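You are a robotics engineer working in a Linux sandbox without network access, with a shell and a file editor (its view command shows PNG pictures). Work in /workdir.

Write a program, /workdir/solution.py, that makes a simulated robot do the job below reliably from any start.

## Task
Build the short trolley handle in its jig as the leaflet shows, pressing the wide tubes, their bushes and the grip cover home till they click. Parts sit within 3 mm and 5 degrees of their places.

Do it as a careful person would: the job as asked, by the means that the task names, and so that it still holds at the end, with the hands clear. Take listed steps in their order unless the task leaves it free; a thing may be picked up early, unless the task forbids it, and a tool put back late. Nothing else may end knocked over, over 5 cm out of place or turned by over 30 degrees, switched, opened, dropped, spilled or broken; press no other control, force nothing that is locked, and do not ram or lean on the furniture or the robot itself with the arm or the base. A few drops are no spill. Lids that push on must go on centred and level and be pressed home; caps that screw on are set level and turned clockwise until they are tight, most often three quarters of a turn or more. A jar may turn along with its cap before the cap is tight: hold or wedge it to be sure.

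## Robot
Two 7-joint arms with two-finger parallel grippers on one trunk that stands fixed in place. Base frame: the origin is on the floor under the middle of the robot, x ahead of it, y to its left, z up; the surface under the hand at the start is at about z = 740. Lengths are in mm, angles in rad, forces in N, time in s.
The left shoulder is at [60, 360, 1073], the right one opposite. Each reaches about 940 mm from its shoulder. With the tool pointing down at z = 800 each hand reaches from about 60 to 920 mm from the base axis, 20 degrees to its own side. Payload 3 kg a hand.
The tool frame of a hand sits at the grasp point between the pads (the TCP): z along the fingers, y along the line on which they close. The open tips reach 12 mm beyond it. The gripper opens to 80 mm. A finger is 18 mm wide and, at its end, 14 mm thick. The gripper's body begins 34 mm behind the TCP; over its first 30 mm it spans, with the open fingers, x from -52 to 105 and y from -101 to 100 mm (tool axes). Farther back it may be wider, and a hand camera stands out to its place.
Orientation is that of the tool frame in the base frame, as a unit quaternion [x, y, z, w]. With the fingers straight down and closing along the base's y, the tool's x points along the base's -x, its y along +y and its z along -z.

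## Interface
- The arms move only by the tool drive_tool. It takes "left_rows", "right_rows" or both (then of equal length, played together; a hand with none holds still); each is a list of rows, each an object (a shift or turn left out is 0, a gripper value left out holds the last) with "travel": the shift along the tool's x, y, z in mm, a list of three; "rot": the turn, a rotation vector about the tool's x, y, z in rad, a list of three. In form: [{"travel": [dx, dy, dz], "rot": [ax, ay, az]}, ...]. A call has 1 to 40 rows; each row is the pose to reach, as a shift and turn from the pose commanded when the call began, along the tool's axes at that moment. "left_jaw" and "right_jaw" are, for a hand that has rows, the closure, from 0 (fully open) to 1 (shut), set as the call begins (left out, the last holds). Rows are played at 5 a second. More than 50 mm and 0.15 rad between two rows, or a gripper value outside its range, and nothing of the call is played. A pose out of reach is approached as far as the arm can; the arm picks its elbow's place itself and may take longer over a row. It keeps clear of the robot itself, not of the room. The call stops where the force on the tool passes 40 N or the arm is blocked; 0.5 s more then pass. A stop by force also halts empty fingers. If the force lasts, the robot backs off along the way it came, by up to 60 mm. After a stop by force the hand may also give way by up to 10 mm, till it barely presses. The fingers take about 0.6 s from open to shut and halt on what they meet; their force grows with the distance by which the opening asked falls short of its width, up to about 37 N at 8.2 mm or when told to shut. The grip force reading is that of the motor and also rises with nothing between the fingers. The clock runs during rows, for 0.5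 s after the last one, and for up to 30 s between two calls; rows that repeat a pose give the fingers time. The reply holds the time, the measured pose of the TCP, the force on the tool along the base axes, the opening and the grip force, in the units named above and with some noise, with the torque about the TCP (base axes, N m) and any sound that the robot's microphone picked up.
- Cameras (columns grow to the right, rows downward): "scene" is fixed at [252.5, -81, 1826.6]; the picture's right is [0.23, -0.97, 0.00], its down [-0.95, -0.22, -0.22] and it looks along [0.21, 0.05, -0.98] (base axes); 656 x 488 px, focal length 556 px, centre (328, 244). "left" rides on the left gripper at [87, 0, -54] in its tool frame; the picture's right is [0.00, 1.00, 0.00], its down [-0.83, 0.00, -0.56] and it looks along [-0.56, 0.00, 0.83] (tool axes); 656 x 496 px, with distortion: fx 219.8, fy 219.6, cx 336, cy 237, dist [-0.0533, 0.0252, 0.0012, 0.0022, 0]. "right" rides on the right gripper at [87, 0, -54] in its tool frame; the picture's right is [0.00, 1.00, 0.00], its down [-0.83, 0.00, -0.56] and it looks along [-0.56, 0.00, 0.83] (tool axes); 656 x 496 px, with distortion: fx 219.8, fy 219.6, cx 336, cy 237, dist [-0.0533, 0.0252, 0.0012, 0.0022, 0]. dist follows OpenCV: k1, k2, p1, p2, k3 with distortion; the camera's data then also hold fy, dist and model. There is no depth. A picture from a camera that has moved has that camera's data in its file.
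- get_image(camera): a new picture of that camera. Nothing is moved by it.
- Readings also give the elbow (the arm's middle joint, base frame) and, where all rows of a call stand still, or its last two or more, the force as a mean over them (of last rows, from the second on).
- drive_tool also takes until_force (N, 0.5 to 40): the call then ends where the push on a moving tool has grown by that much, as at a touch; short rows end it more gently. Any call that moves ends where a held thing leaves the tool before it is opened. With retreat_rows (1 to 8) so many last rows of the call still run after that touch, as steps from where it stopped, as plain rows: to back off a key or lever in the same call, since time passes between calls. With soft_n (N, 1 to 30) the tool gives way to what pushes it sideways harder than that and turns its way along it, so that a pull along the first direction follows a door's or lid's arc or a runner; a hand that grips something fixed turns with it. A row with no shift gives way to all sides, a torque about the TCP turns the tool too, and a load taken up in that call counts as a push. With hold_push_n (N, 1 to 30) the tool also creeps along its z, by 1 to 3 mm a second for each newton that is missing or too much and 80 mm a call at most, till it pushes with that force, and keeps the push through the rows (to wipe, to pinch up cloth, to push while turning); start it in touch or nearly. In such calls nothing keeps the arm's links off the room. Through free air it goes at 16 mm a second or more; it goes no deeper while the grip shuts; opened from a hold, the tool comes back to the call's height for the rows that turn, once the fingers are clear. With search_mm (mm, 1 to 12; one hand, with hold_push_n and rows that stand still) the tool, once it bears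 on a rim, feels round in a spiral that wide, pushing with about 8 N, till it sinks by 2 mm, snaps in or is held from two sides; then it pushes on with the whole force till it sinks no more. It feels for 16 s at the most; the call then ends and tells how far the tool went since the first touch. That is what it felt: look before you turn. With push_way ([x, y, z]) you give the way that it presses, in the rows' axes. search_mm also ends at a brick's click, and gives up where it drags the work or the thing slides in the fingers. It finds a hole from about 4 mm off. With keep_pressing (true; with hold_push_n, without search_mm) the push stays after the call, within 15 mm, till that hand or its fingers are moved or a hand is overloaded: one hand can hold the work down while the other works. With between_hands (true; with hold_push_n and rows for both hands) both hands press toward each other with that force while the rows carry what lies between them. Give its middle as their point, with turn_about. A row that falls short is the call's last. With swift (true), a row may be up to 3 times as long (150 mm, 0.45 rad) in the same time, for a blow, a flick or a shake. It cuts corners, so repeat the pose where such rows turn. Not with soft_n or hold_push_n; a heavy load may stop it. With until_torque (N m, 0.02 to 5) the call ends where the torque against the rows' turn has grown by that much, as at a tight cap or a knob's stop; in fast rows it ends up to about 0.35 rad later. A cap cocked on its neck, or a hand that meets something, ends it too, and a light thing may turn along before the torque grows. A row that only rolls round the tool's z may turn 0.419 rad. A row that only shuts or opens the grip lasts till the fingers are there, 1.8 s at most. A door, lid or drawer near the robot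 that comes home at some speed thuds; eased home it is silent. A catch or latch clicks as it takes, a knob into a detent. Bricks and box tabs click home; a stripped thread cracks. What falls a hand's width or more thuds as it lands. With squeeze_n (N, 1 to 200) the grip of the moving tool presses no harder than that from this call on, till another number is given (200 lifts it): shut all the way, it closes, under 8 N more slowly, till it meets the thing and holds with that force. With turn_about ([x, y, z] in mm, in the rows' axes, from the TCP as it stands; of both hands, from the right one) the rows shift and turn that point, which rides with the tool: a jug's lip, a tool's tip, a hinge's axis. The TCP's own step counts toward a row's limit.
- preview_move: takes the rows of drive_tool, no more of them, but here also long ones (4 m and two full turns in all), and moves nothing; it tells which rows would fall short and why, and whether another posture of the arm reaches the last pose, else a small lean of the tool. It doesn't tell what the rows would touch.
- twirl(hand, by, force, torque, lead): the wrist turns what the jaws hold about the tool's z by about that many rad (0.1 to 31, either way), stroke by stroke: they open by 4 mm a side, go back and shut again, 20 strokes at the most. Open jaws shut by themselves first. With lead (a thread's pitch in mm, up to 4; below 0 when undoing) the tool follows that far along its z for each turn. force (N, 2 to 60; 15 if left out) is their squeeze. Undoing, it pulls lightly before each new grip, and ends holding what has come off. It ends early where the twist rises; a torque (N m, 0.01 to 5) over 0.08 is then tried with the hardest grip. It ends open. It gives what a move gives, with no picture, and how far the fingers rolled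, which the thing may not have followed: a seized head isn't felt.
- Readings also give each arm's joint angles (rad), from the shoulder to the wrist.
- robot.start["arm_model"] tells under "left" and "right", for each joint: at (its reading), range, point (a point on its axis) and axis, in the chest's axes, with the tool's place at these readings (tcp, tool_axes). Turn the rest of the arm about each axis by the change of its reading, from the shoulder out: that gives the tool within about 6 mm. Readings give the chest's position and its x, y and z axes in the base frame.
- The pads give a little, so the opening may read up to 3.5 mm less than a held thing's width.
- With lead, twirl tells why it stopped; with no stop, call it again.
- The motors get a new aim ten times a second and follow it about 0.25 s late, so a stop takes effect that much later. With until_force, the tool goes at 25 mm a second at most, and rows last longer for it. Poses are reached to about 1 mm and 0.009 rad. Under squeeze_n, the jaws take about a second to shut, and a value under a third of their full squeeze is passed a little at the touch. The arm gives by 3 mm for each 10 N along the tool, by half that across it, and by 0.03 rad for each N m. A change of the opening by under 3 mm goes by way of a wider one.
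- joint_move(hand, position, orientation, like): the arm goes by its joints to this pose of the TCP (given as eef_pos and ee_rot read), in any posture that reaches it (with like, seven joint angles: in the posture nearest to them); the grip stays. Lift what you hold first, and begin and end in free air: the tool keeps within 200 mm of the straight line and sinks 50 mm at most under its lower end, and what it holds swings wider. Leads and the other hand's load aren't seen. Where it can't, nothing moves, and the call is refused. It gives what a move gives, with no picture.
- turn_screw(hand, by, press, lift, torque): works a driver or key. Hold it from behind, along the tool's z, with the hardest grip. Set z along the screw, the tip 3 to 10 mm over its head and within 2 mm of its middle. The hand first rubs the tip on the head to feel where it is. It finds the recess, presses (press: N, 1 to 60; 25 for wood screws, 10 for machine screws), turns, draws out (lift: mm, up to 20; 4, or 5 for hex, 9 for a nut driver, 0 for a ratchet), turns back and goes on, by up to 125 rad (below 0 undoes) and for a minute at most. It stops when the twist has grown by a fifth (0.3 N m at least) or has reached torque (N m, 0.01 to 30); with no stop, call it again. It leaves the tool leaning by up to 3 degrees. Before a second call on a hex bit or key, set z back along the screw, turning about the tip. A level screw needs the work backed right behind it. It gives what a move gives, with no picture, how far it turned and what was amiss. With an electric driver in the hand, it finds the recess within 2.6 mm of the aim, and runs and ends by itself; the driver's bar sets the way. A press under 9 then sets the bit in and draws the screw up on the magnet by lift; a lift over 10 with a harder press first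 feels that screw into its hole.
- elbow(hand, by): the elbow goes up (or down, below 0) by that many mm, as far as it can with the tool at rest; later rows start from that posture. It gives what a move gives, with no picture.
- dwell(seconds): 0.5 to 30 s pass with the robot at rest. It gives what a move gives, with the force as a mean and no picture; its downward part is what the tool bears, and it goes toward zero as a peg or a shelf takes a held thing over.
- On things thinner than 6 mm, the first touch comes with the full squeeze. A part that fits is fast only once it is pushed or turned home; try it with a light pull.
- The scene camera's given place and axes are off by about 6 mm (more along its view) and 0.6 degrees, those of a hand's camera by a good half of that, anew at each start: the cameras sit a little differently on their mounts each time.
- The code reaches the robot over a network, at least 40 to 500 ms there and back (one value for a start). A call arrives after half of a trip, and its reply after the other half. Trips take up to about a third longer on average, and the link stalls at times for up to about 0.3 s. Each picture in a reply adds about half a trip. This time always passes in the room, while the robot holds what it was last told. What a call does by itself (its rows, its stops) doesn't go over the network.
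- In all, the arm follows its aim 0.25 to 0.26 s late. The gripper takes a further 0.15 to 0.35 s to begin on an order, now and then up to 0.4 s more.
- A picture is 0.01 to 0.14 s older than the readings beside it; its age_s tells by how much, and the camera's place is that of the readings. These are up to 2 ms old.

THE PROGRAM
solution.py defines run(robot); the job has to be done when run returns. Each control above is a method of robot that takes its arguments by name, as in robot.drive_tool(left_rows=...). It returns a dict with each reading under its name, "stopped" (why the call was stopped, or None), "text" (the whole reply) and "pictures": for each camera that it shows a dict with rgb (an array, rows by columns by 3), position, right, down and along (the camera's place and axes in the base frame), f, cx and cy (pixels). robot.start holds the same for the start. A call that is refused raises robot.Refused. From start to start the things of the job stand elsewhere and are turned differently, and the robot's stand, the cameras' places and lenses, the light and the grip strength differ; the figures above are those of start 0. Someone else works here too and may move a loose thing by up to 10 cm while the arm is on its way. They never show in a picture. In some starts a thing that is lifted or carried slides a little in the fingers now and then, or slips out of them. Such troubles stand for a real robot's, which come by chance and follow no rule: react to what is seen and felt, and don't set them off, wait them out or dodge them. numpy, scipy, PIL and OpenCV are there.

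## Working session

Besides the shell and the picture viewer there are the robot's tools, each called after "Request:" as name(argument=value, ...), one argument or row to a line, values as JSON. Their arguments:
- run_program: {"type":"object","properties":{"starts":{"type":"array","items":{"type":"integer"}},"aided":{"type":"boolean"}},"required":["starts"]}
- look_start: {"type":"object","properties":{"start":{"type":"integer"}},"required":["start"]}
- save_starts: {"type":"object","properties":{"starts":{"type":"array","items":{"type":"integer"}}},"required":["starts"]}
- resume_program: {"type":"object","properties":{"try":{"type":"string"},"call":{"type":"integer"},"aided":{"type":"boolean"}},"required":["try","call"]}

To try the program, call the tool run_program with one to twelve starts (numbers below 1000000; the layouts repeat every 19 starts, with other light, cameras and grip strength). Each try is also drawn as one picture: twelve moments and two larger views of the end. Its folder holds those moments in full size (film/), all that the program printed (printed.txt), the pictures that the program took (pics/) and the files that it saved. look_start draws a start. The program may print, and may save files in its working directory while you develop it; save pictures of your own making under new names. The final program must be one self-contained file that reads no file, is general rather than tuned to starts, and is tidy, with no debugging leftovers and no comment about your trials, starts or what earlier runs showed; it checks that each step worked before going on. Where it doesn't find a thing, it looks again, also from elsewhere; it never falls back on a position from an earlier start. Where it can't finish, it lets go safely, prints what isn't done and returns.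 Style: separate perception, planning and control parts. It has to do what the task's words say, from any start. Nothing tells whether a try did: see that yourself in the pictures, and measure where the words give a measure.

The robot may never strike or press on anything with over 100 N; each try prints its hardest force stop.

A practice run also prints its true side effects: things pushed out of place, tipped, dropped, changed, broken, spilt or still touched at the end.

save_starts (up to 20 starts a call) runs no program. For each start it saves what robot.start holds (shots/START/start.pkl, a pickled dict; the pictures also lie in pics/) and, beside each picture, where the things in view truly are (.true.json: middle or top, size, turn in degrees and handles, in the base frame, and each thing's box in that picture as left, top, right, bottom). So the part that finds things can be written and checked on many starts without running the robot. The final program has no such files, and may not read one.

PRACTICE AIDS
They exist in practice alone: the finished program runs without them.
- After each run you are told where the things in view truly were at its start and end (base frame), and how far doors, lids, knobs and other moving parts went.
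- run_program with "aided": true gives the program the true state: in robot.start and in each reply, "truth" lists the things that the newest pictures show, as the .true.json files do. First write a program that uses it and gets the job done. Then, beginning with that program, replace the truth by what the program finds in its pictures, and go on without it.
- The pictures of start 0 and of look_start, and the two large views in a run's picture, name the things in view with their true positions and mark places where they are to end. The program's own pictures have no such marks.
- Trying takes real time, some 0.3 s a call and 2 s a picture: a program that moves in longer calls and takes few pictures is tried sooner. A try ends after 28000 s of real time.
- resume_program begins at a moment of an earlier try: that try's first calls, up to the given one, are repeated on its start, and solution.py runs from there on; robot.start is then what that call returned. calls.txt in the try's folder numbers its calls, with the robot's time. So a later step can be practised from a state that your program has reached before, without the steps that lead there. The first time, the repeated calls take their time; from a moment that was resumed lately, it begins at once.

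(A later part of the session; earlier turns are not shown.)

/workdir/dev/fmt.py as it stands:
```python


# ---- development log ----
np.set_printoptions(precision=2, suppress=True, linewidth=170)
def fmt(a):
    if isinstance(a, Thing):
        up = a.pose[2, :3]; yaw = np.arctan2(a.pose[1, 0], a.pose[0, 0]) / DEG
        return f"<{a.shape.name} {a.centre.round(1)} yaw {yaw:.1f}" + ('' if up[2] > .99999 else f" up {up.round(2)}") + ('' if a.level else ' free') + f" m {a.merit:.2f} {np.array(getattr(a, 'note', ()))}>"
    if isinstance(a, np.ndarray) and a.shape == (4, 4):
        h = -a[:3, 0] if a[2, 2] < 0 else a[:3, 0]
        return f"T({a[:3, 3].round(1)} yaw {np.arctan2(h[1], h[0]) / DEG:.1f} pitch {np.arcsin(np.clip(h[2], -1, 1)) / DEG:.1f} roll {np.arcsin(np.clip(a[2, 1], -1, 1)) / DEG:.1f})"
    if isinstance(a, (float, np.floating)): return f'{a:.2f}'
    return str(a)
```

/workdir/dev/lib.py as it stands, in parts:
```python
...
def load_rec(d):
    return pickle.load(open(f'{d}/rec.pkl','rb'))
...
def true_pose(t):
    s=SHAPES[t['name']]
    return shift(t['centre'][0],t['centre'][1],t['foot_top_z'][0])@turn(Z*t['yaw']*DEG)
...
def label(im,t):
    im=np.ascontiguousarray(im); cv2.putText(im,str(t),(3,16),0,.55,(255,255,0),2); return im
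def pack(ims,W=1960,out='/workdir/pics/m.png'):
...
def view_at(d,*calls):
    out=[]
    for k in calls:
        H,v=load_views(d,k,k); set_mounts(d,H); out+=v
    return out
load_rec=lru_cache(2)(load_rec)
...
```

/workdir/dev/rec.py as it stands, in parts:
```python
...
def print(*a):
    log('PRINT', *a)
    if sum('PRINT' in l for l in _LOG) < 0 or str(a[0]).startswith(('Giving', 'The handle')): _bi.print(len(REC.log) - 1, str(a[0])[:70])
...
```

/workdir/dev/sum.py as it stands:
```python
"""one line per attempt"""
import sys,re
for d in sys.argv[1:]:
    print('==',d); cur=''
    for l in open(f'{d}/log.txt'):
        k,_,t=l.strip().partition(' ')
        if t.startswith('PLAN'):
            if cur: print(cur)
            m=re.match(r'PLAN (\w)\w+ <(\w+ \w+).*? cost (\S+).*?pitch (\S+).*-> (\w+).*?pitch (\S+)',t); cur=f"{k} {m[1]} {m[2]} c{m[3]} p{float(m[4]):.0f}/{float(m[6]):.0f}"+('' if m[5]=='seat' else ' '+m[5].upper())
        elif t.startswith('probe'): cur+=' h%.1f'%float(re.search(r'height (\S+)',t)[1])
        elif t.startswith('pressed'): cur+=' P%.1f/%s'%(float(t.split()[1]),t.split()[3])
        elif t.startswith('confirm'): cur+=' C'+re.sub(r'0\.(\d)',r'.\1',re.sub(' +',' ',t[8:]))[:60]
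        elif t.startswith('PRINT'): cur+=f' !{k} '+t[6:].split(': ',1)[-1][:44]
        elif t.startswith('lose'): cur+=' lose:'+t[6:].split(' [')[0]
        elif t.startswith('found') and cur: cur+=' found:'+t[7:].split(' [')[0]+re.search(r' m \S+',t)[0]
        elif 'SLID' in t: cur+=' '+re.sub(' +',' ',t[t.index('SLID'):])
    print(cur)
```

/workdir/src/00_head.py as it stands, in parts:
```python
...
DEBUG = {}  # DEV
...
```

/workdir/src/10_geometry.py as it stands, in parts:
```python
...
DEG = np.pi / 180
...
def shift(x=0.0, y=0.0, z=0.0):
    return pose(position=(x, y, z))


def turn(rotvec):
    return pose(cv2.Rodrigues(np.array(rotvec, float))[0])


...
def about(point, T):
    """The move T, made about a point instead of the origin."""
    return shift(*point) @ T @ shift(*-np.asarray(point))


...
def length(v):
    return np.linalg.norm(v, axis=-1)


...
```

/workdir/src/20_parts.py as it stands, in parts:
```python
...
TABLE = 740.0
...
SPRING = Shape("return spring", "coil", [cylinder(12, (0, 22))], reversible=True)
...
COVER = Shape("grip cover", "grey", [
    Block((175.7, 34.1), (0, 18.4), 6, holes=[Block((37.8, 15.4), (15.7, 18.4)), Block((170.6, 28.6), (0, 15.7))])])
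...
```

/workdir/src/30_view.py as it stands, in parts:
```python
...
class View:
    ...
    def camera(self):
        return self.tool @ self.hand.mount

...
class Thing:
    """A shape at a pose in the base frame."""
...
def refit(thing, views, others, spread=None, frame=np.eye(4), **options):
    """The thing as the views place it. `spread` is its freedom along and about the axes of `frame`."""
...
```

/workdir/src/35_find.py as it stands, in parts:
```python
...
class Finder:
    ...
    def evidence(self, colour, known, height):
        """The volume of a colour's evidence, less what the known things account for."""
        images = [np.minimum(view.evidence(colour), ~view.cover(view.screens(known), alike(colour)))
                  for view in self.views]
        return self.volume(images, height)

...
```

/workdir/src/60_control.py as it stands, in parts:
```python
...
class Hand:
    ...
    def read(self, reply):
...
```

```bash
cd /workdir && cat src/40_arm.py src/50_plan.py
```

```text
# ======================================================================
# Planning: the arms
# ======================================================================

DOWN = pose(np.diag([-1.0, 1, -1]))
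USUAL_RANGE = [-9, -9, -9, 0.48, -2.2, 0.05, -9], [9, 9, 9, 9, 2.2, 9, 9]      # elbow and wrist never straight


def aimed(position, yaw, pitch=0.0):
    """A tool pose with the fingers down, or swung by `pitch` toward the heading `yaw`."""
    return shift(*position) @ turn(Z * yaw) @ turn(-Y * pitch) @ DOWN


def lean_of(tool):
    """The rotation vector that swings the fingers from straight down to where they point."""
    axis = np.cross(-Z, tool[..., :3, 2])
    return axis * (np.arctan2(length(axis), -tool[..., 2, 2]) / (length(axis) + 1e-12))[..., None]


class Arm:
    """The joints of one arm."""

    def __init__(self, start, side):
        model = start["arm_model"][side]
        chest = pose(np.transpose(start["chest axes"]), start["chest position"])
        axes = np.array(model["axis"]) @ chest[:3, :3].T
        self.axes, self.pivots = axes / length(axes)[:, None], carry(chest, model["point"])
        self.rest, self.limits = np.array(model["at"]), np.clip(np.transpose(model["range"]), *USUAL_RANGE)
        self.rest_tool = chest @ pose(np.transpose(model["tool_axes"]), model["tcp"])
        self.shoulder = self.pivots[0]
        self.outward = np.sign(self.shoulder[1])
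        rest_yaw = np.arctan2(-self.rest_tool[1, 0], -self.rest_tool[0, 0])
        self.easy_yaw = wrap(rest_yaw - self.bearing(self.rest_tool)
                             + self.axes[6, 2] * (self.limits[:, 6].mean() - self.rest[6]))

    def bearing(self, tool):
        return np.arctan2(tool[..., 1, 3] - self.shoulder[1], tool[..., 0, 3] - self.shoulder[0])

    def wrist_turn(self, tool):
        """About how far the last joint is from the middle of its range."""
        heading = Rotation.from_rotvec(-lean_of(tool)).apply(-tool[..., :3, 0])
        return wrap(np.arctan2(heading[..., 1], heading[..., 0]) - self.bearing(tool) - self.easy_yaw)

    def within_reach(self, tools):
        """A quick test that lets through all poses that can be reached, and a few more."""
        return length(tools[:, :3, 3] - 207 * tools[:, :3, 2] - self.shoulder) < 815

    def links(self, postures):
        """How each link is displaced from the posture of the arm's model, for many postures."""
        moves = np.tile(np.eye(4), (len(postures), 7, 1, 1))
        turns = Rotation.from_rotvec(((postures - self.rest)[..., None] * self.axes).reshape(-1, 3))
        moves[..., :3, :3] = turns.as_matrix().reshape(-1, 7, 3, 3)
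        moves[..., :3, 3] = self.pivots - np.einsum("njab,jb->nja", moves[..., :3, :3], self.pivots)
        for k in range(1, 7):
            moves[:, k] = moves[:, k - 1] @ moves[:, k]
        return moves

    def postures(self, tools):
        """Joint angles, with the elbow up, for many tool poses, and which of these are in reach."""
        tools = np.asarray(tools)
        q = np.tile(self.rest, (len(tools), 1))
        q[:, 0] += self.axes[0, 2] * (self.bearing(tools) - self.bearing(self.rest_tool))
        q[:, 6] = self.limits[:, 6].mean() + self.axes[6, 2] * self.wrist_turn(tools)
        low, high = self.limits[0] + JOINT_MARGIN, self.limits[1] - JOINT_MARGIN
        for _ in range(24):
            q = np.clip(q, low, high)
            links = self.links(q)
            reached = links[:, 6] @ self.rest_tool
            axes = np.einsum("njab,jb->nja", links[..., :3, :3], self.axes)
            pivots = np.einsum("njab,jb->nja", links[..., :3, :3], self.pivots) + links[..., :3, 3]
            miss = np.c_[(tools - reached)[:, :3, 3] / 300,
                         Rotation.from_matrix(tools[:, :3, :3] @ reached[:, :3, :3].swapaxes(1, 2)).as_rotvec()]
            slopes = np.concatenate([np.cross(axes, reached[:, None, :3, 3] - pivots) / 300, axes], 2)
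            for _ in range(2):
                normal = slopes.swapaxes(1, 2) @ slopes + 2e-4 * np.eye(6)
                step = (slopes @ np.linalg.solve(normal, miss[..., None]))[..., 0]
                slopes = slopes * ~((q <= low) & (step < 0) | (q >= high) & (step > 0))[..., None]
            if np.abs(step).max() < 1e-3:
                break
            q = q + step * np.minimum(1, 0.35 / (np.abs(step).max(1, keepdims=True) + 1e-9))
        return q, length(miss) < 0.004

    def underside(self, postures):
        """Points on the lower side of the wrist and the forearm, for many postures."""
        links = self.links(postures)
        elbow, wrist, flange = (carry(links[:, k], self.pivots[k:k + 1]) for k in (3, 5, 6))
        across = 60 * (links[:, None, 5, :3, :3] @ self.axes[5])
        balls = [flange, wrist, wrist + across, wrist - across, *(wrist + (elbow - wrist) * s for s in (0.2, 0.4, 0.6))]
        ways = np.array([-Z, X - Z, -X - Z, Y - Z, -Y - Z])
        return np.hstack([ball + WRIST_RADIUS * ways / length(ways)[:, None] for ball in balls])

    def between(self, start, goal, shares):
        """Tool poses from start to goal: turning the way that the wrist allows, and upright between unlike leans."""
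        ends = [np.r_[T[:3, 3], lean_of(T), self.wrist_turn(T) + self.bearing(T) + self.easy_yaw]
                for T in (start, goal)]
        if angle_between(start, goal) < 0.3:
            ends[1][6] = ends[0][6] + wrap(ends[1][6] - ends[0][6])
        stages = ends[0] + np.outer(shares, ends[1] - ends[0])
        stages[:, 3:6] *= 1 - min(length((ends[1] - ends[0])[3:6]), 1) ** 2 * np.sin(np.pi * shares)[:, None]
        return np.array([twist(s) @ turn(Z * s[6]) @ DOWN for s in stages])

    def line(self, start, goal, stride):
        """Rows for a straight move, `stride` mm apart at the most."""
        coarse = self.between(start, goal, np.linspace(0, 1, 9))
        swing = 8 * max(angle_between(a, b) for a, b in zip(coarse, coarse[1:]))
        count = int(max(length(goal[:3, 3] - start[:3, 3]) / stride, swing / ROW_TURN)) + 1
        return self.between(start, goal, np.arange(1, count + 1) / count)


# ======================================================================
# Planning: room, ways, viewpoints and grasps
# ======================================================================

# The shut hand: blocks, the spacing of points on them, their way on opening, side margin's number, margin below.
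HAND = [*(([Block((18, 14), (-5.5, 12), at=(0, 7 * side))], 4, side, 0, 1) for side in BOTH),
        *(([Block((22, 17), (-34, -5), at=(0, 18.5 * side))], 6, side, 1, 2) for side in BOTH),
        ([Block((40, 206), (-115, -34), 10), Block((25, 34), (-88, -45), at=(-40, 0))], 10, 0, 3, 4),
        ([Block((50, 190), (-160, -115), 20), cylinder(90, (-160, -108))], 14, 0, 3, 5),
        ([Block((34, 28), (-86, -48), at=(95, 0)), Block((60, 16), (-104, -68), at=(52, 0))], 14, 0, 5, 10)]
HULL = np.array([[*point, *rest] for blocks, step, *rest in HAND for block in blocks for point in block.skin(step)])
PADS = HULL[(HULL[:, 4] == 0) & (HULL[:, 2] > 11.9)]
CORNERS = HULL[ConvexHull(HULL[:, :3]).vertices]


class Terrain:
    """The height of everything on the table, spread sideways by each of a few margins."""

    CELL, LOW, SIZE = 2.0, np.array([150.0, -800.0]), np.array([540, 860])
    MARGINS = (0, 2, 4, 6, 8, 12, 16, 20, 24, 30)
    TIGHTNESS = (np.inf, 3.0, 1.5, 0.5, 0.2)

    def __init__(self, world, *but, floor=TABLE):
        points = np.vstack([world.clutter, *(thing.skin(1.8) for thing in world.things(*but))])
        points[:, 2] += min(floor - TABLE, 40)
        tops = [np.full(self.SIZE, floor, np.float32)]
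        np.maximum.at(tops[0], self.cells(points), points[:, 2].astype(np.float32))
        for more in np.diff(self.MARGINS):
            width = 2 * int(more / self.CELL) + 1
            tops.append(cv2.dilate(tops[-1], cv2.getStructuringElement(cv2.MORPH_ELLIPSE, (width, width))))
        self.tops = np.array(tops)

    def cells(self, points):
        cells = np.clip((points[..., :2] - self.LOW) / self.CELL, 0, self.SIZE - 1).astype(int)
        return cells[..., 0], cells[..., 1]

    def depth(self, points, margin):
        """How far the deepest of the points lies under the tops, for each set of points."""
        return (self.tops[(np.minimum(margin, len(self.tops) - 1), *self.cells(points))] - points[..., 2]).max(-1)

    def room(self, places, height):
        """How far the places lie from anything that stands higher than that over the table."""
        low = (self.tops[2] < TABLE + height).astype(np.uint8)
        return cv2.distanceTransform(low, cv2.DIST_L2, 5)[self.cells(places)] * self.CELL

    @staticmethod
    def hull_at(tools, openings, hull):
        spread = np.multiply.outer(np.broadcast_to(openings, len(tools)) / 2, hull[:, 3])
        return carry(tools, hull[:, :3]) + spread[..., None] * tools[:, None, :3, 1] - hull[:, 5:] * Z

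    def hand_depth(self, tools, openings, margin=0, hull=HULL):
        return self.depth(self.hull_at(tools, openings, hull), hull[:, 4].astype(int) + margin)

    def tightness(self, tools, openings):
        """A cost for how near the hand comes to anything; infinite where it touches."""
        points, costs = self.hull_at(tools, openings, HULL), np.zeros(len(tools))
        for margin, cost in enumerate(self.TIGHTNESS):
            free = np.flatnonzero(costs == 0)
            costs[free[self.depth(points[free], HULL[:, 4].astype(int) + margin) > 0]] = cost
        return costs


def lift_needed(hand, terrain, tools):
    """By how much each pose must rise for hand, arm and load to travel well clear of everything."""
    depths = [terrain.hand_depth(tools, hand.opening, 5),
              terrain.depth(hand.arm.underside(hand.arm.postures(tools)[0]), 9),
              *(terrain.depth(carry(tools @ inverse(hand.grasp), held.shape.skin(8)), 5) for held in hand.held())]
    return np.max(depths, 0) + HEADROOM


def clear_over(hand, terrain, tool):
    return shift(z=max(lift_needed(hand, terrain, tool[None])[0], 0)) @ tool


def route(hand, terrain, goal):
    """The corners of a clear way that ends at the goal, or as near above it as is clear."""
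    start, goal = clear_over(hand, terrain, hand.aim), clear_over(hand, terrain, goal)
    way = hand.arm.between(start, goal, np.linspace(0, 1, 3 * len(hand.arm.line(start, goal, 40))))
    lifts = lift_needed(hand, terrain, way)
    height = np.max(way[:, 2, 3] + lifts, where=lifts > 1, initial=0)
    corners = [hand.aim, at_height(start, max(height, start[2, 3])), at_height(goal, max(height, goal[2, 3])), goal]
    return [b for a, b in zip(corners, corners[1:]) if np.abs(a - b).max() > 1e-6] or [goal]


def strain(hand, terrain, tools, openings, lift=0.0):
    """A cost for each pose of this hand; infinite where it touches, or can't reach it or rise from it."""
    arm, costs = hand.arm, np.full(len(tools), np.inf)
    near = np.flatnonzero(arm.within_reach(tools))
    costs[near] = terrain.tightness(tools[near], np.broadcast_to(openings, len(tools))[near])
    for rise in {0.0, lift}:
        free = np.flatnonzero(np.isfinite(costs))
        if len(free):
            postures, reached = arm.postures(shift(z=rise) @ tools[free])
            spare = np.minimum(postures - arm.limits[0], arm.limits[1] - postures).min(1)
            reached &= terrain.depth(arm.underside(postures), 8) < -5
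            costs[free] += np.where(reached, 2 * np.maximum(0.4 - spare, 0), np.inf)
    for failed in hand.failures:
        costs += AWKWARD * np.exp(-np.sum(((tools - failed) / [0.25, 0.25, 0.25, 20]) ** 2, (1, 2)))
    return costs + awkwardness(arm, tools)


def awkwardness(arm, tools):
    lean = np.arccos(np.clip(-tools[:, 2, 2], -1, 1))
    across = np.maximum(-arm.outward * tools[:, 1, 3], 0)
    return 1.5 * lean ** 2 + 0.05 * arm.wrist_turn(tools) ** 2 + (across / 300) ** 2


def outlooks(hand, terrain, target, distance, count, taken=()):
    """Clear tool poses from which the camera sees the target, as unlike each other as may be."""
    tools, ranges = [], []
    for yaw, pitch, aside, more in lattice(np.arange(0, 360, 30) * DEG, np.array([-15, 0, 18]) * DEG,
                                           (-0.5, 0, 0.5), (0, 50, 120)):
        tool = aimed((0, 0, 0), yaw, pitch)
        ray = np.array([aside, -0.3, 1])
        tools.append(shift(*target - carry(tool @ hand.mount, ray / length(ray) * (distance + more))) @ tool)
        ranges.append(more)
    tools, ranges = np.array(tools), np.array(ranges)
    costs = strain(hand, terrain, tools, hand.opening) + ranges / 50
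    usable = np.isfinite(costs) & (terrain.hand_depth(tools, hand.opening, 5) < -HEADROOM) & (tools[:, 0, 3] > 330)
    tools, costs = tools[usable], costs[usable]

    def aspect(poses):
        sight = (poses @ hand.mount)[:, :3, 3] - target
        return np.c_[sight / length(sight)[:, None], 0.4 * poses[:, :2, 1]]

    chosen = []
    for _ in range(min(count, len(tools))):
        others = np.array([*taken, *chosen] or [hand.tool])
        unlike = length(aspect(tools)[:, None] - aspect(others)).min(1)
        worth = np.minimum(unlike, 0.75) if len(taken) + len(chosen) else -unlike
        chosen.append(tools[np.argmax(worth - 0.25 * costs)])
    chosen.sort(key=hand.arm.wrist_turn)
    turns = [abs(hand.arm.wrist_turn(tool) - hand.arm.wrist_turn(hand.tool)) for tool in chosen]
    return chosen[::-1] if chosen and turns[-1] < turns[0] else chosen


PITCHES = np.array([0, 6, -6, 13, -13, 24, -24, 35, -35, 45, -45]) * DEG
PAD = lattice(np.linspace(-8, 8, 9), [0], np.linspace(-4.5, 11, 8))
PAD_BORDER = lattice(np.linspace(-11, 11, 7), [0], np.linspace(-7.5, 13, 7))


@dataclass
class Grasps:
    """Tool poses in a part's frame, with the part's width between the pads and a cost for each."""

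    poses: np.ndarray
    widths: np.ndarray
    costs: np.ndarray


def pinch(shape, poses, axis):
    """Centres poses that close along an axis of the shape. Gives them, the widths, and where the pads bear."""
    border, rest = carry(poses, PAD_BORDER), np.arange(3) != axis
    met = np.array([np.all(np.abs(border - b.centre)[..., rest] <= b.half[rest], -1).any(1) for b in shape.blocks]).T
    faces = [side * np.max(np.where(met, [side * b.centre[axis] + b.half[axis] for b in shape.blocks], -99), 1)
             for side in BOTH]
    poses[:, axis, 3] = np.mean(faces, 0)
    pad, bearing = carry(poses, PAD), []
    for side, face in zip(BOTH, faces):
        pad[..., axis] = (face - 0.3 * side)[:, None]
        bearing.append(shape.holds(pad.reshape(-1, 3)).reshape(pad.shape[:2]) >= 0)
    return poses, faces[0] - faces[1], bearing[0] & bearing[1]


def grasps_of(thing):
    """The ways of taking the thing from above between flat or round sides."""
    shape, found = thing.shape, []
    upright = shape.round and abs(thing.pose[2, 2]) > 0.9
    spins = np.arange(0, 180, 22.5) * DEG if upright else [shape.round * np.arctan2(*thing.pose[2, 1::-1])]
    for spin, axis in itertools.product(spins, [1] if shape.round else range(3)):
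< truncated lines 282-374 >
..._reach(self.picks[grasps[options]])]
            if not len(near):
                continue
            own = self.grasps.costs[grasps] + costs
            least = own[near] + awkwardness(hand.arm, ends[near])
            least += 0 if self.holder else awkwardness(hand.arm, self.picks[grasps[near]])
            order = np.argsort(least)
            for batch in np.array_split(order, len(order) // 200 + 1):
                if best and least[batch[0]] > best.cost - 0.3:
                    break
                some = near[batch]
                some = some[np.isfinite(self.taking(hand, grasps[some]).min(1))]
                if not len(some):
                    continue
                taking = self.taking(hand, grasps[some])
                total = own[some] + taking.min(1) + strain(hand, self.after, ends[some], openings[some], lift)
                k, option = total.argmin(), some[total.argmin()]
                if total[k] < (best.cost if best else np.inf):
                    width = self.grasps.widths[grasps[option]]
                    best = Plan(hand, self.thing, self.grasps.poses[grasps[option]], width,
                                width + SLACKS[taking[k].argmin()], goals[option], total[k], step)
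        return best

    def to_seat(self, step):
        """A plan that takes the part straight to its seat."""
        shape, seat = self.thing.shape, self.world.frame @ step.seat
        spins = np.array([0, 30, -30, 90] if shape.round else [0]) * DEG
        ways = [(rise, spin, S) for rise in np.unique(np.linspace(0, step.drop, 5))
                for spin in spins for S in shape.symmetries]
        goals = np.array([shift(z=rise) @ seat @ turn(Z * spin) @ S for rise, spin, S in ways])
        costs = np.array([rise / (step.drop + 1) + 0.5 * abs(spin) for rise, spin, _ in ways])
        grasps, chosen = lattice(self.usable, np.arange(len(ways))).T
        goals = goals[chosen]
        if shape.round:
            closing = self.grasps.poses[grasps, :3, 1]
            back = Rotation.from_rotvec(np.outer(np.arctan2(closing[:, 0], closing[:, 1]), Z)).as_matrix()
            goals = goals @ stack(back, 0 * closing)
        return self.choose(grasps, goals, costs[chosen], step)

    def free_spots(self):
        """Places on the table with much room round them, easy to reach and not far from the part."""
        final = Terrain(self.world.supposing(len(STEPS), self.world.loose), self.thing)
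        places = Terrain.LOW + Terrain.CELL * lattice(*(np.arange(0, count, 4) for count in Terrain.SIZE))
        room = np.minimum(self.after.room(places, 1), self.world.inland(places) - 30)
        reach = np.min([np.abs(length(places - hand.arm.shoulder[:2]) - 560) for hand in self.hands], 0)
        worth = (np.minimum(room, self.thing.shape.radius + 50) + 0.6 * np.minimum(final.room(places, 50), 140)
                 - np.maximum(reach - 110, 0) - 0.08 * length(places - self.thing.centre[:2]))
        spots = []
        for _ in range(4):
            spots.append(places[worth.argmax()])
            worth[length(places - spots[-1]) < 90] = -np.inf
        return spots

    def to_table(self, rest):
        """A plan that sets the part down on a free place, so that it comes to lie in this rest."""
        shape, size = self.thing.shape, np.abs(rest[:3, :3]) @ self.thing.shape.size
        tilt = 0.45 * np.arctan2(size[:2].min(), size[2])
        pitches = np.array([aimed((0, 0, 0), 0, pitch) for pitch in np.union1d(PITCHES, np.arange(-50, 51, 5) * DEG)])
        grasps, chosen = lattice(self.usable, np.arange(len(pitches))).T
        parts = pitches[chosen] @ np.linalg.inv(self.grasps.poses)[grasps]
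        if shape.round:
            off = np.abs(np.arcsin(np.minimum(np.abs(parts[:, 2, 2]), 1)) - np.arcsin(min(abs(rest[2, 2]), 1)))
        else:
            ups = np.array([(rest @ S)[2, :3] for S in shape.symmetries])
            off = np.arccos(np.clip((parts[:, 2, :3] @ ups.T).max(1), -1, 1))
        grasps, parts, off = grasps[off < tilt], parts[off < tilt], off[off < tilt]
        parts[:, :2, 3] -= carry(parts, [shape.centre])[:, 0, :2]
        parts[:, 2, 3] += TABLE - carry(parts, shape.corners)[..., 2].min(1)
        order = np.argsort(self.grasps.costs[grasps] + 20 * off)
        lowest = Terrain.hull_at(parts @ self.grasps.poses[grasps], self.grasps.widths[grasps], CORNERS)[..., 2].min(1)
        order = order[lowest[order] > TABLE][:1500]
        takings = np.min([self.taking(hand, grasps[order]).min(1) for hand in self.hands], 0)
        total = takings + self.grasps.costs[grasps[order]] + 20 * off[order]
        order = order[np.argsort(total)[:min(np.isfinite(total).sum(), 40)]]
        if not len(order):
            return None
        places = [(rank, shift(*spot) @ turn(Z * yaw)) for rank, spot in enumerate(self.free_spots())
                  for yaw in np.arange(0, 360, 30) * DEG]
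        goals = np.concatenate([place @ parts[order] for _, place in places])
        costs = np.concatenate([20 * off[order] + 0.3 * rank for rank, _ in places])
        clear = self.after.depth(carry(goals, shape.skin(12)), 6) < 0.5
        return self.choose(np.tile(grasps[order], len(places))[clear], goals[clear], costs[clear])


def fouls(others, openings, other_openings, hull, margin):
    """For poses of another hand in this one's frame: whether it is in the way of this one's coming or going."""
    points, hit = Terrain.hull_at(others, other_openings, hull * [1, 1, 1, 1, 1, 0]), np.zeros(len(others), bool)
    for blocks, _, side, more, _ in HAND:
        for block in blocks:
            x, y, z = np.moveaxis(points - block.centre, -1, 0)
            wide, deep, high = block.half + margin + 2 * more
            hit |= np.any((np.abs(x) < wide) & (np.abs(y - side * openings[:, None] / 2) < deep) & (z < high), 1)
    return hit


def pairings(gives, takes):
    """Pairs of grasps that two hands can have at once, cheap ones first: cost, both plans, the taker's grasp."""
    shape = gives[0].thing.shape
    ways = np.array([turn(Z * spin) @ S for spin in (0, np.pi / 2)[:1 + shape.round] for S in shape.symmetries])
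    i, j, way = lattice(*(np.arange(len(some)) for some in (gives, takes, ways))).T
    (given, give_openings, give_costs), (taken, take_openings, take_costs) = (
        [np.array(column)[k] for column in zip(*((plan.grasp, plan.opening, plan.cost) for plan in plans))]
        for plans, k in ((gives, i), (takes, j)))
    taken, costs = ways[way] @ taken, give_costs + take_costs
    relative = np.linalg.inv(given) @ taken

    def apart(some, hull, margin):
        some = some[~fouls(relative[some], give_openings[some], take_openings[some], hull, margin)]
        return some[~fouls(np.linalg.inv(relative[some]), take_openings[some], give_openings[some], hull, margin)]

    order, found = np.argsort(costs), []
    order = order[relative[order, 2, 2] < 0.2]
    for batch in np.array_split(order, len(order) // 1000 + 1):
        clear = apart(apart(batch, HULL[::12], 3)[:60], HULL, 3)
        for margin in (8, 20):
            costs[np.setdiff1d(clear, apart(clear, HULL, margin))] += 1.5
        found += list(clear[np.argsort(costs[clear])[:4]])
        if len(found) > 40:
            break
    return [(costs[k], gives[i[k]], takes[j[k]], taken[k]) for k in sorted(found, key=lambda k: costs[k])]


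def meeting(terrain, ahead, giver, relative):
    """The giver's best pose, about so far ahead, for meeting the other hand `relative` to it, and the cost."""
    facing = pose(Rotation.align_vectors([-giver.arm.outward * Y], [Z - relative[:3, 2]])[0].as_matrix())
    tools = np.array([shift(x, 0, MEETING_HEIGHT) @ turn([tilt, 0, yaw]) @ turn(Y * roll) @ facing for x, yaw, tilt, roll
                      in lattice((ahead - 60, ahead + 30), (-0.4, 0, 0.4), (-0.4, 0, 0.4), np.arange(0, 360, 30) * DEG)])
    costs = sum(strain(hand, terrain, tools @ own @ shift(z=-back), 40)
                for hand, own in ((giver, np.eye(4)), (giver.other, relative)) for back in (0, STAND_OFF))
    return tools[costs.argmin()], 0.15 * costs.min()


def plan_handover(world, hands, planner):
    """A plan in which one hand holds the part out to the other, which can take it to its seat; or None."""
    step, part, plans = STEPS[len(world.built)], planner.thing, []
    seated = Thing(part.shape, shift(z=step.drop) @ world.seated(step).pose)
    there = Planner(world.supposing(len(world.built), [seated, *(t for t in world.loose if t is not part)]), hands, seated)
    for giver in planner.hands:
        gives, takes = planner.shortlist(giver), there.shortlist(giver.other)
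        for cost, give, take, grasp in pairings(gives, takes)[:8] if gives and takes else ():
            tool, more = meeting(planner.after, world.jig.centre[0], giver, inverse(give.grasp) @ grasp)
            plans.append(replace(give, goal=tool @ inverse(give.grasp), cost=cost + more, relay=replace(take, grasp=grasp)))
    return min((plan for plan in plans if np.isfinite(plan.cost)), key=cost_of, default=None)


def onward_cost(world, hands, plan, done):
    """What it would cost to take the part to its seat from where the plan sets it down."""
    moved = Thing(plan.thing.shape, plan.goal)
    then = world.supposing(done, [moved, *(other for other in world.loose if other is not plan.thing)])
    return 3 - 2 * moved.uprightness + cost_of(Planner(then, hands, moved).to_seat(STEPS[done]))


def plan_part(world, hands, part, holder=None):
    """The next move for the part whose turn it is: to its seat, or first to where it is better to take."""
    done, planner = len(world.built), Planner(world, hands, part, holder)
    plans = [planner.to_seat(STEPS[done])]
    if cost_of(plans[0]) > AWKWARD:
        for detour in filter(None, map(planner.to_table, part.shape.rests)):
            detour.cost += onward_cost(world, hands, detour, done)
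            plans.append(detour)
    if min(map(cost_of, plans)) > 2.5 * AWKWARD:
        plans.append(plan_handover(world, hands, planner))
    if not holder and min(map(cost_of, plans)) > 4 * AWKWARD:
        plans.append(plan_rough(world, hands, part) or plan_shove(world, hands, part))
    log('options', *[p and round(p.cost, 1) for p in plans])  # DEV
    return min(filter(None, plans), key=cost_of, default=None)


def plan_aside(world, hands, part, holder=None):
    """A move that sets the part down on a free place, if it can the way up that it is now; or None."""
    rests = sorted(part.shape.rests, key=lambda T: -max((T @ S)[2, :3] @ part.pose[2, :3] for S in part.shape.symmetries))
    return next(filter(None, map(Planner(world, hands, part, holder).to_table, [*rests, part.pose])), None)


def plan_rough(world, hands, part):
    """A move to a free place for a part that lies askew, planned for a box round it; or None."""
    lengthwise = part.pose[:3, part.shape.size.argmax()]
    across = turn(Z * np.arctan2(lengthwise[1], lengthwise[0]))[:3, 1]
    frame = pose(np.transpose([lengthwise, across, np.cross(lengthwise, across)]), part.centre)
    low, high = np.quantile(carry(inverse(frame), part.skin(5)), (0, 1), 0)
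    size = high - low
    box = Thing(Shape(part.shape.name, part.shape.colour, [Block(size, (0, size[2]))], reversible=True),
                frame @ shift(*(low + high)[:2] / 2, low[2]))
    others = [other for other in world.loose if other is not part]
    plan = plan_aside(world.supposing(len(world.built), [box, *others]), hands, box)
    into = inverse(box.pose) @ part.pose
    return plan and replace(plan, thing=part, grasp=inverse(into) @ plan.grasp, goal=plan.goal @ into,
                            cost=plan.cost + 2 * AWKWARD, rough=True)


def strokes(world, terrain, part):
    """For each heading, the shift along the table that gives the part the most room, and the room gained."""
    ways = np.array([turn(Z * heading)[:3, 0] for heading in np.arange(0, 360, 10) * DEG])
    shifts = ways[:, None] * np.arange(0, 121, 8)[:, None]
    moved = part.skin(4) + shifts[:, :, None]
    buried = np.mean(terrain.tops[(0, *terrain.cells(moved))] > moved[..., 2] + 2, -1)
    free = np.logical_and.accumulate((buried < buried[:, :1] + 0.03) & (world.inland(moved).min(-1) > 50), 1)
    room = np.mean(np.minimum(terrain.room(moved, 50), 140) + 2 * np.minimum(terrain.room(moved, 1), 30), -1)
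    gains = np.where(free, room - room[:, :1] - 0.1 * length(shifts), 0)
    return [(some[gain.argmax()], gain.max()) for some, gain in zip(shifts, gains) if gain.max() > 5]


def pushers(part, way):
    """Tool poses with the shut fingers right behind the part, in line with its balance point."""
    skin, balance = part.skin(4), carry(part.pose, part.shape.balance)
    lane = skin[np.abs((skin - balance) @ np.cross(Z, way)) < 8]
    rear = lane[lane @ way < np.min(lane @ way) + 4]
    x, y, _ = balance + way * (np.min((rear - balance) @ way) - 20)
    heights = np.maximum(np.linspace(rear[:, 2].min() - 2, rear[:, 2].max() - 4, 4), TABLE + 1.5)
    return np.array([aimed((x, y, z + 9 * abs(np.sin(pitch))), np.arctan2(way[1], way[0]) + yaw, pitch) @ shift(z=-12)
                     for z, yaw, pitch in lattice(np.unique(heights), np.arange(0, 360, 30) * DEG, PITCHES)])


def plan_shove(world, hands, part):
    """A stroke of the shut fingers that pushes the part out to where there is more room; or None."""
    before, after, plans = Terrain(world), Terrain(world, part), []
    for stroke, gain in strokes(world, after, part):
        tools = pushers(part, stroke / length(stroke))
        for share in np.linspace(0, 1, 12):
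            tools = tools[after.hand_depth(shift(*share * stroke) @ tools, 0) < 0]
        for hand in hands if len(tools) else ():
            costs = strain(hand, before, tools, 0, 130) + strain(hand, after, shift(*stroke) @ tools, 0)
            costs += 5 * AWKWARD + (tools[:, 2, 3] - part.centre[2] - gain) / 10
            plans.append(Plan(hand, part, inverse(part.pose) @ tools[costs.argmin()], 0, 0, shift(*stroke) @ part.pose,
                              costs.min(), shove=True))
    return min((plan for plan in plans if np.isfinite(plan.cost)), key=cost_of, default=None)


def plan_rescue(world, hands, part):
    """A move away from the jig for a part that the handle would wall in before its turn, or None."""
    turns = {step.shape: k for k, step in enumerate(STEPS)}
    done, (x, y, _) = turns[part.shape], np.abs(carry(inverse(world.frame), part.centre))
    if np.hypot(max(x - 95, 0), y) > 150 or done == len(world.built):
        return None
    then = world.supposing(done, [other for other in world.loose if other is part or turns[other.shape] > done])
    later = cost_of(Planner(then, hands, part).to_seat(STEPS[done]))
    if later < AWKWARD:
        return None
    plan = plan_aside(world, hands, part)
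    log('rescue', part, later, cost_of(plan))  # DEV
    return plan if plan and plan.cost + onward_cost(then, hands, plan, done) < later else None
```

```bash
cd /workdir && cat dev/lib.py dev/t18.py; cat dev/s.sh; nproc; free -g
```

```text
import glob,pickle,json,sys,time,os
os.environ.setdefault('OMP_NUM_THREADS','1'); os.environ.setdefault('OPENBLAS_NUM_THREADS','1')
from PIL import Image
for f in sorted(glob.glob('/workdir/src/*.py')): exec(compile(open(f).read(),f,'exec'))
np.set_printoptions(precision=2, suppress=True, linewidth=170)
def load_rec(d):
    return pickle.load(open(f'{d}/rec.pkl','rb'))
def with_rgb(d,k,r):
    if isinstance(r,dict) and r.get('pictures'):
        r=dict(r); r['pictures']={c:dict(p,rgb=np.array(Image.open(f'{d}/v_{k:04d}_{c}.png').convert('RGB'))) for c,p in r['pictures'].items()}
    return r
class Dummy: pass
def load_views(d,lo=0,hi=10**9):
    """hands, views (with .call, .truth)"""
    log=load_rec(d); rb=Dummy(); rb.start=log[0][2]
    H={s:Hand(rb,s) for s in('left','right')}; H['left'].other,H['right'].other=H['right'],H['left']
    views=[]
    for k,(name,kw,r) in enumerate(log):
        if not isinstance(r,dict): continue
        if 'left_eef_pos' in r:
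            for h in H.values(): h.read(r)
        if name=='get_image' and kw['camera'] in H and lo<=k<=hi:
            v=View(with_rgb(d,k,r)['pictures'][kw['camera']],H[kw['camera']]); v.call=k; v.truth=r.get('truth') or []; views.append(v)
    return H,views
SHAPES={s.name:s for s in globals().values() if isinstance(s,Shape)}
def true_things(views):
    out=[]
    for v in views:
        for t in v.truth:
            if not any(t['name']==o['name'] and length(np.subtract(t['centre'],o['centre']))<5 for o in out): out.append(t)
    return out
def true_pose(t):
    s=SHAPES[t['name']]
    return shift(t['centre'][0],t['centre'][1],t['foot_top_z'][0])@turn(Z*t['yaw']*DEG)
def overlay(view,bodies,s=3,g=0.6,crop=True,screens=(),pad=40):
    """bodies in base frame"""
    C=inverse(view.camera); bodies=[(sh,C@T) for sh,T in bodies]; screens=[(sh,C@T) for sh,T in screens]
    im=cv2.resize((255*(view.rgb/255.)**g).astype(np.uint8),None,fx=s,fy=s,interpolation=cv2.INTER_CUBIC); allp=[]
    for i,(sh,T) in enumerate(bodies):
        e=Edges(view,sh,T,bodies[:i]+bodies[i+1:]+list(screens))
        if not len(e.points): continue
        px=(view.pixels(carry(T,e.points))+.5)*s-.5; allp.append(px)
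        for u,v in px: cv2.circle(im,(int(round(u*8)),int(round(v*8))),6,(255,0,0),-1,cv2.LINE_AA,3)
    if crop and allp:
        a=np.vstack(allp); lo=np.maximum(a.min(0)-pad,0).astype(int); hi=(a.max(0)+pad).astype(int); im=im[lo[1]:hi[1],lo[0]:hi[0]]
    elif crop: im=im[:20,:20]
    return np.ascontiguousarray(im)
def label(im,t):
    im=np.ascontiguousarray(im); cv2.putText(im,str(t),(3,16),0,.55,(255,255,0),2); return im
def pack(ims,W=1960,out='/workdir/pics/m.png'):
    rows=[[]]
    for im in ims:
        im=im[:,:W]
        if im.ndim==2: im=np.dstack([im]*3)
        if sum(i.shape[1] for i in rows[-1])+im.shape[1]>W: rows.append([])
        rows[-1].append(im.astype(np.uint8))
    R=[]
    for r in rows:
        H=max(i.shape[0] for i in r); R.append(np.hstack([np.pad(i,((0,H-i.shape[0]),(0,0),(0,0))) for i in r]))
    W=max(a.shape[1] for a in R)
    Image.fromarray(np.vstack([np.pad(a,((0,0),(0,W-a.shape[1]),(0,0))) for a in R])).save(out)
exec(open('/workdir/dev/fmt.py').read())
LOG=[]
def log(*a):
    LOG.append(' '.join(map(fmt,a)))
    if os.environ.get('V'): print(LOG[-1])
import re
def run_mounts(d,H):
    """sets the mounts as the run calibrated them; gives the jig pose"""
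    l=[l for l in open(f'{d}/log.txt') if ' cal <' in l][-1]
    a=[np.array(x.split(),float) for x in re.findall(r'\[([-\d\. e]+)\]',l)]
    for h,x in zip(H.values(),a[1:]): h.mount=h.given_mount@twist(x[:6]/[1,1,1,57.3,57.3,57.3])
    return shift(*a[0][:2],TABLE)@turn(Z*float(l.split('yaw')[1].split()[0])*DEG)
def true_scene(d,views):
    tt=true_things(views); things=[Thing(SHAPES[t['name']],true_pose(t)) for t in tt if t['name'] in SHAPES and t['tilt']==0 and t['name']!='leaflet']
    return things+[Thing(JIG,pickle.load(open('/workdir/keep/cal0.pkl','rb'))[int(d.split('start')[1])%19][1])]
def show_mount(h): return untwist(inverse(h.given_mount)@h.mount)*[1,1,1,57.3,57.3,57.3]
def set_mounts(d,H):
    m=eval([l for l in open(f'{d}/log.txt') if ' MOUNTS ' in l][-1].split('MOUNTS')[1])
    for h,T in zip(H.values(),m): h.mount=np.array(T)
def view_at(d,*calls):
    out=[]
    for k in calls:
        H,v=load_views(d,k,k); set_mounts(d,H); out+=v
    return out
load_rec=lru_cache(2)(load_rec)
def cal_calls(d): return [int(l.split()[0]) for l in open(f'{d}/log.txt') if ' cal <' in l]
def first_cal(d):
    H,views=load_views(d,0,cal_calls(d)[0]); W=World()
    for k in (1,2,3,4):
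        if not W.jig: W.find_jig(views[:k])
    W.jig.pose=refit(W.jig,views,[],[15,15,0,0,0,0.1],reaches=(14,10,7)).pose
    for reaches in ((24,16,10,6),(12,9,5,2.5,1.5)): calibrate(list(H.values()),views,[W.jig],[],reaches)
    return H,views,W
def parse_frame(l):
    a=np.array(re.search(r'\[(.*?)\]',l)[1].split(),float); return shift(*a)@turn(Z*float(l.split('yaw')[1].split()[0])*DEG)
def confirms(d):
    """(number of parts built, frame before, calls of the views) for each confirmed step"""
    out=[]; looks=[]; fr=None
    for l in open(f'{d}/log.txt'):
        k=l.split()[0] if l.split() else ''
        if ' cal <' in l: fr=at_height(parse_frame(l),TABLE); jig=fr
        elif ' pressed ' in l: looks=[]
        elif '. look' in l: looks.append(int(k))
        elif ' frame T' in l: out.append((len(out)+1,jig,fr,list(looks))); fr=parse_frame(l)
    return out
def load_snap(d,k):
    """world and hands as they were at the last plan up to call k"""
    S=pickle.load(open(f'{d}/snap.pkl','rb')); s=S[max(j for j in S if j<=k)]
    rb=Dummy(); rb.start=load_rec(d)[0][2]; B=Builder(rb); W=B.world
    for key in('fixtures','built','loose','hints'): setattr(W,key,[Thing(SHAPES[n],*r) for n,*r in s[key]])
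    W.frame,W.clutter,W.sides,W.jig=s['frame'],s['clutter'],s['sides'],W.fixtures[0]
    for h,x in zip(B.hands,s['hands']): h.__dict__.update(x); h.load=h.load and SHAPES[h.load]
    return B,W,B.hands
"""single-view likeness of loose parts at their true places; usage: t18.py out part(0/1) [patch.py]"""
exec(open('/workdir/dev/lib.py').read())
cv2.setNumThreads(1)
for f in sys.argv[3:]: exec(open(f).read())
R=[]
for d in [d for d in sorted(glob.glob('runs/019*')+glob.glob('runs/02[0-3]*')) if os.path.exists(d+'/rec.pkl')][int(sys.argv[2])::2]:
    rec=load_rec(d); rb=Dummy(); rb.start=rec[0][2]; H={s:Hand(rb,s) for s in('left','right')}; set_mounts(d,H)
    jig=Thing(JIG,at_height(parse_frame([l for l in open(d+'/log.txt') if ' cal <' in l][-1]),TABLE))
    for k in [k for k,c in enumerate(rec) if c[0]=='get_image'][:130:3]:
        n,kw,r=rec[k]; h=H[kw['camera']]
        for q in rec[max(k-3,0):k+1]:
            if isinstance(q[2],dict) and 'left_eef_pos' in q[2]: h.read(q[2])
        tt=[t for t in r.get('truth') or [] if t['name'] in SHAPES and t['tilt']==0 and t['name']!='leaflet']
        things=[Thing(SHAPES[t['name']],true_pose(t)) for t in tt]; eye=(h.tool@h.mount)[:3,3]
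        some=[t for t in things if t.shape in PARTS and t.pose[2,3]<749 and length(t.centre-eye)<(380 if t.shape is SPRING else 280)]
        if not some: continue
        v=View(with_rgb(d,k,r)['pictures'][kw['camera']],h)
        for t in some:
            o=[x for x in things if x is not t]+[jig]
            if len(matter_seen(t,v,v.screens(o)))>90:
                f=refit(t,[v],o,[2,2,0,0,0,.05],reaches=(5,2.5,1.5)); R.append((d,k,t.shape.name,f.merit,*DEBUG['like'],length(f.centre-t.centre),length(t.centre-eye)))
pickle.dump(R,open(sys.argv[1]+sys.argv[2],'wb'))
#!/bin/bash
cd /workdir; python dev/sum.py "$@" | grep -E '==|!|RELAY|ASIDE|ROUGH|SHOVE|lose|h[0-9.]+ h[0-9.]+ h|\] C' | sed -E 's/C\[ ?([-.0-9]+) [^]]*\]/C\1/g; s/the part //g; s/runs\///' | cut -c1-${W:-260}
2
               total        used        free      shared  buff/cache   available
Mem:               3           0           3           0           0           3
Swap:              0           0           0
```

```bash
cd /workdir && cat > dev/t19.py <<'E'
exec(open('/workdir/dev/lib.py').read())
for f in sys.argv[1:]: exec(open(f).read())
ims=[]
d='runs/023_start44'; rec=load_rec(d)
ks=[k for k in range(470,500) if rec[k][0]=='get_image']
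print(ks)
t=Thing(SPRING,shift(497.3,97.3,TABLE))
cases=[]
for k in ks:
    tt=[x for x in rec[k][2].get('truth',[]) if x['name']=='return spring']
    cases.append((d,k,[Thing(SPRING,true_pose(x)) for x in tt if abs(x['centre'][0]-497)<10] or [t]))
d2='runs/023_start24'
c=Thing(COVER,shift(835.4,228.2,TABLE)@turn(Z*25.6*DEG)@about(COVER.centre,turn(X*np.pi)))
cases+=[(d2,k,[c]) for k in (600,604)]
for d,k,(t,) in cases:
    v,=view_at(d,k)
    f=refit(t,[v],[],[2,2,0,0,0,.05],reaches=(5,2.5,1.5))
    print(d,k,t.centre,round(f.merit,2),DEBUG['like'],round(length(v.camera[:3,3]-t.centre)))
    e=v.evidence(t.shape.colour)
    im=np.dstack([np.maximum(e,0)*255,np.maximum(-e,0)*90,0*e]).astype(np.uint8)
    ims+=[label(cv2.resize(v.rgb,None,fx=.74,fy=.74),k),cv2.resize(im,None,fx=.74,fy=.74)]
pack(ims)
E
python dev/t19.py
```

```text
[471, 473, 475, 477, 479, 481, 483, 485, 487, 489, 491, 493, 495, 499]
runs/023_start44 471 [497.  97. 751.] 0.0 [0. 0. 0.] 594
runs/023_start44 473 [497.  97. 751.] 0.0 [0. 0. 0.] 608
runs/023_start44 475 [497.  97. 751.] 0.0 [0. 0. 0.] 662
runs/023_start44 477 [497.  97. 751.] 0.0 [0. 0. 0.] 707
runs/023_start44 479 [497.  97. 751.] 0.14 [0.6  0.47 0.15] 190
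runs/023_start44 481 [497.  97. 751.] 0.3 [0.35 0.02 0.28] 271
runs/023_start44 483 [497.  97. 751.] 0.12 [0.64 0.41 0.01] 269
runs/023_start44 485 [497.  97. 751.] 0.6 [0.84 0.01 0.37] 270
runs/023_start44 487 [497.  97. 751.] 0.51 [0.71 0.01 0.31] 271
runs/023_start44 489 [497.  97. 751.] 0.35 [0.38 0.02 0.33] 221
runs/023_start44 491 [497.  97. 751.] 0.59 [0.83 0.02 0.37] 220
runs/023_start44 493 [497.  97. 751.] 0.17 [0.52 0.26 0.07] 220
runs/023_start44 495 [497.  97. 751.] 0.45 [0.73 0.07 0.25] 221
runs/023_start44 499 [497.  97. 751.] 0.54 [0.77 0.   0.32] 310
runs/023_start24 600 [835.4 228.2 749.2] 0.32 [0.04 0.   0.6 ] 190
runs/023_start24 604 [835.4 228.2 749.2] 0.44 [0.41 0.   0.48] 158
```

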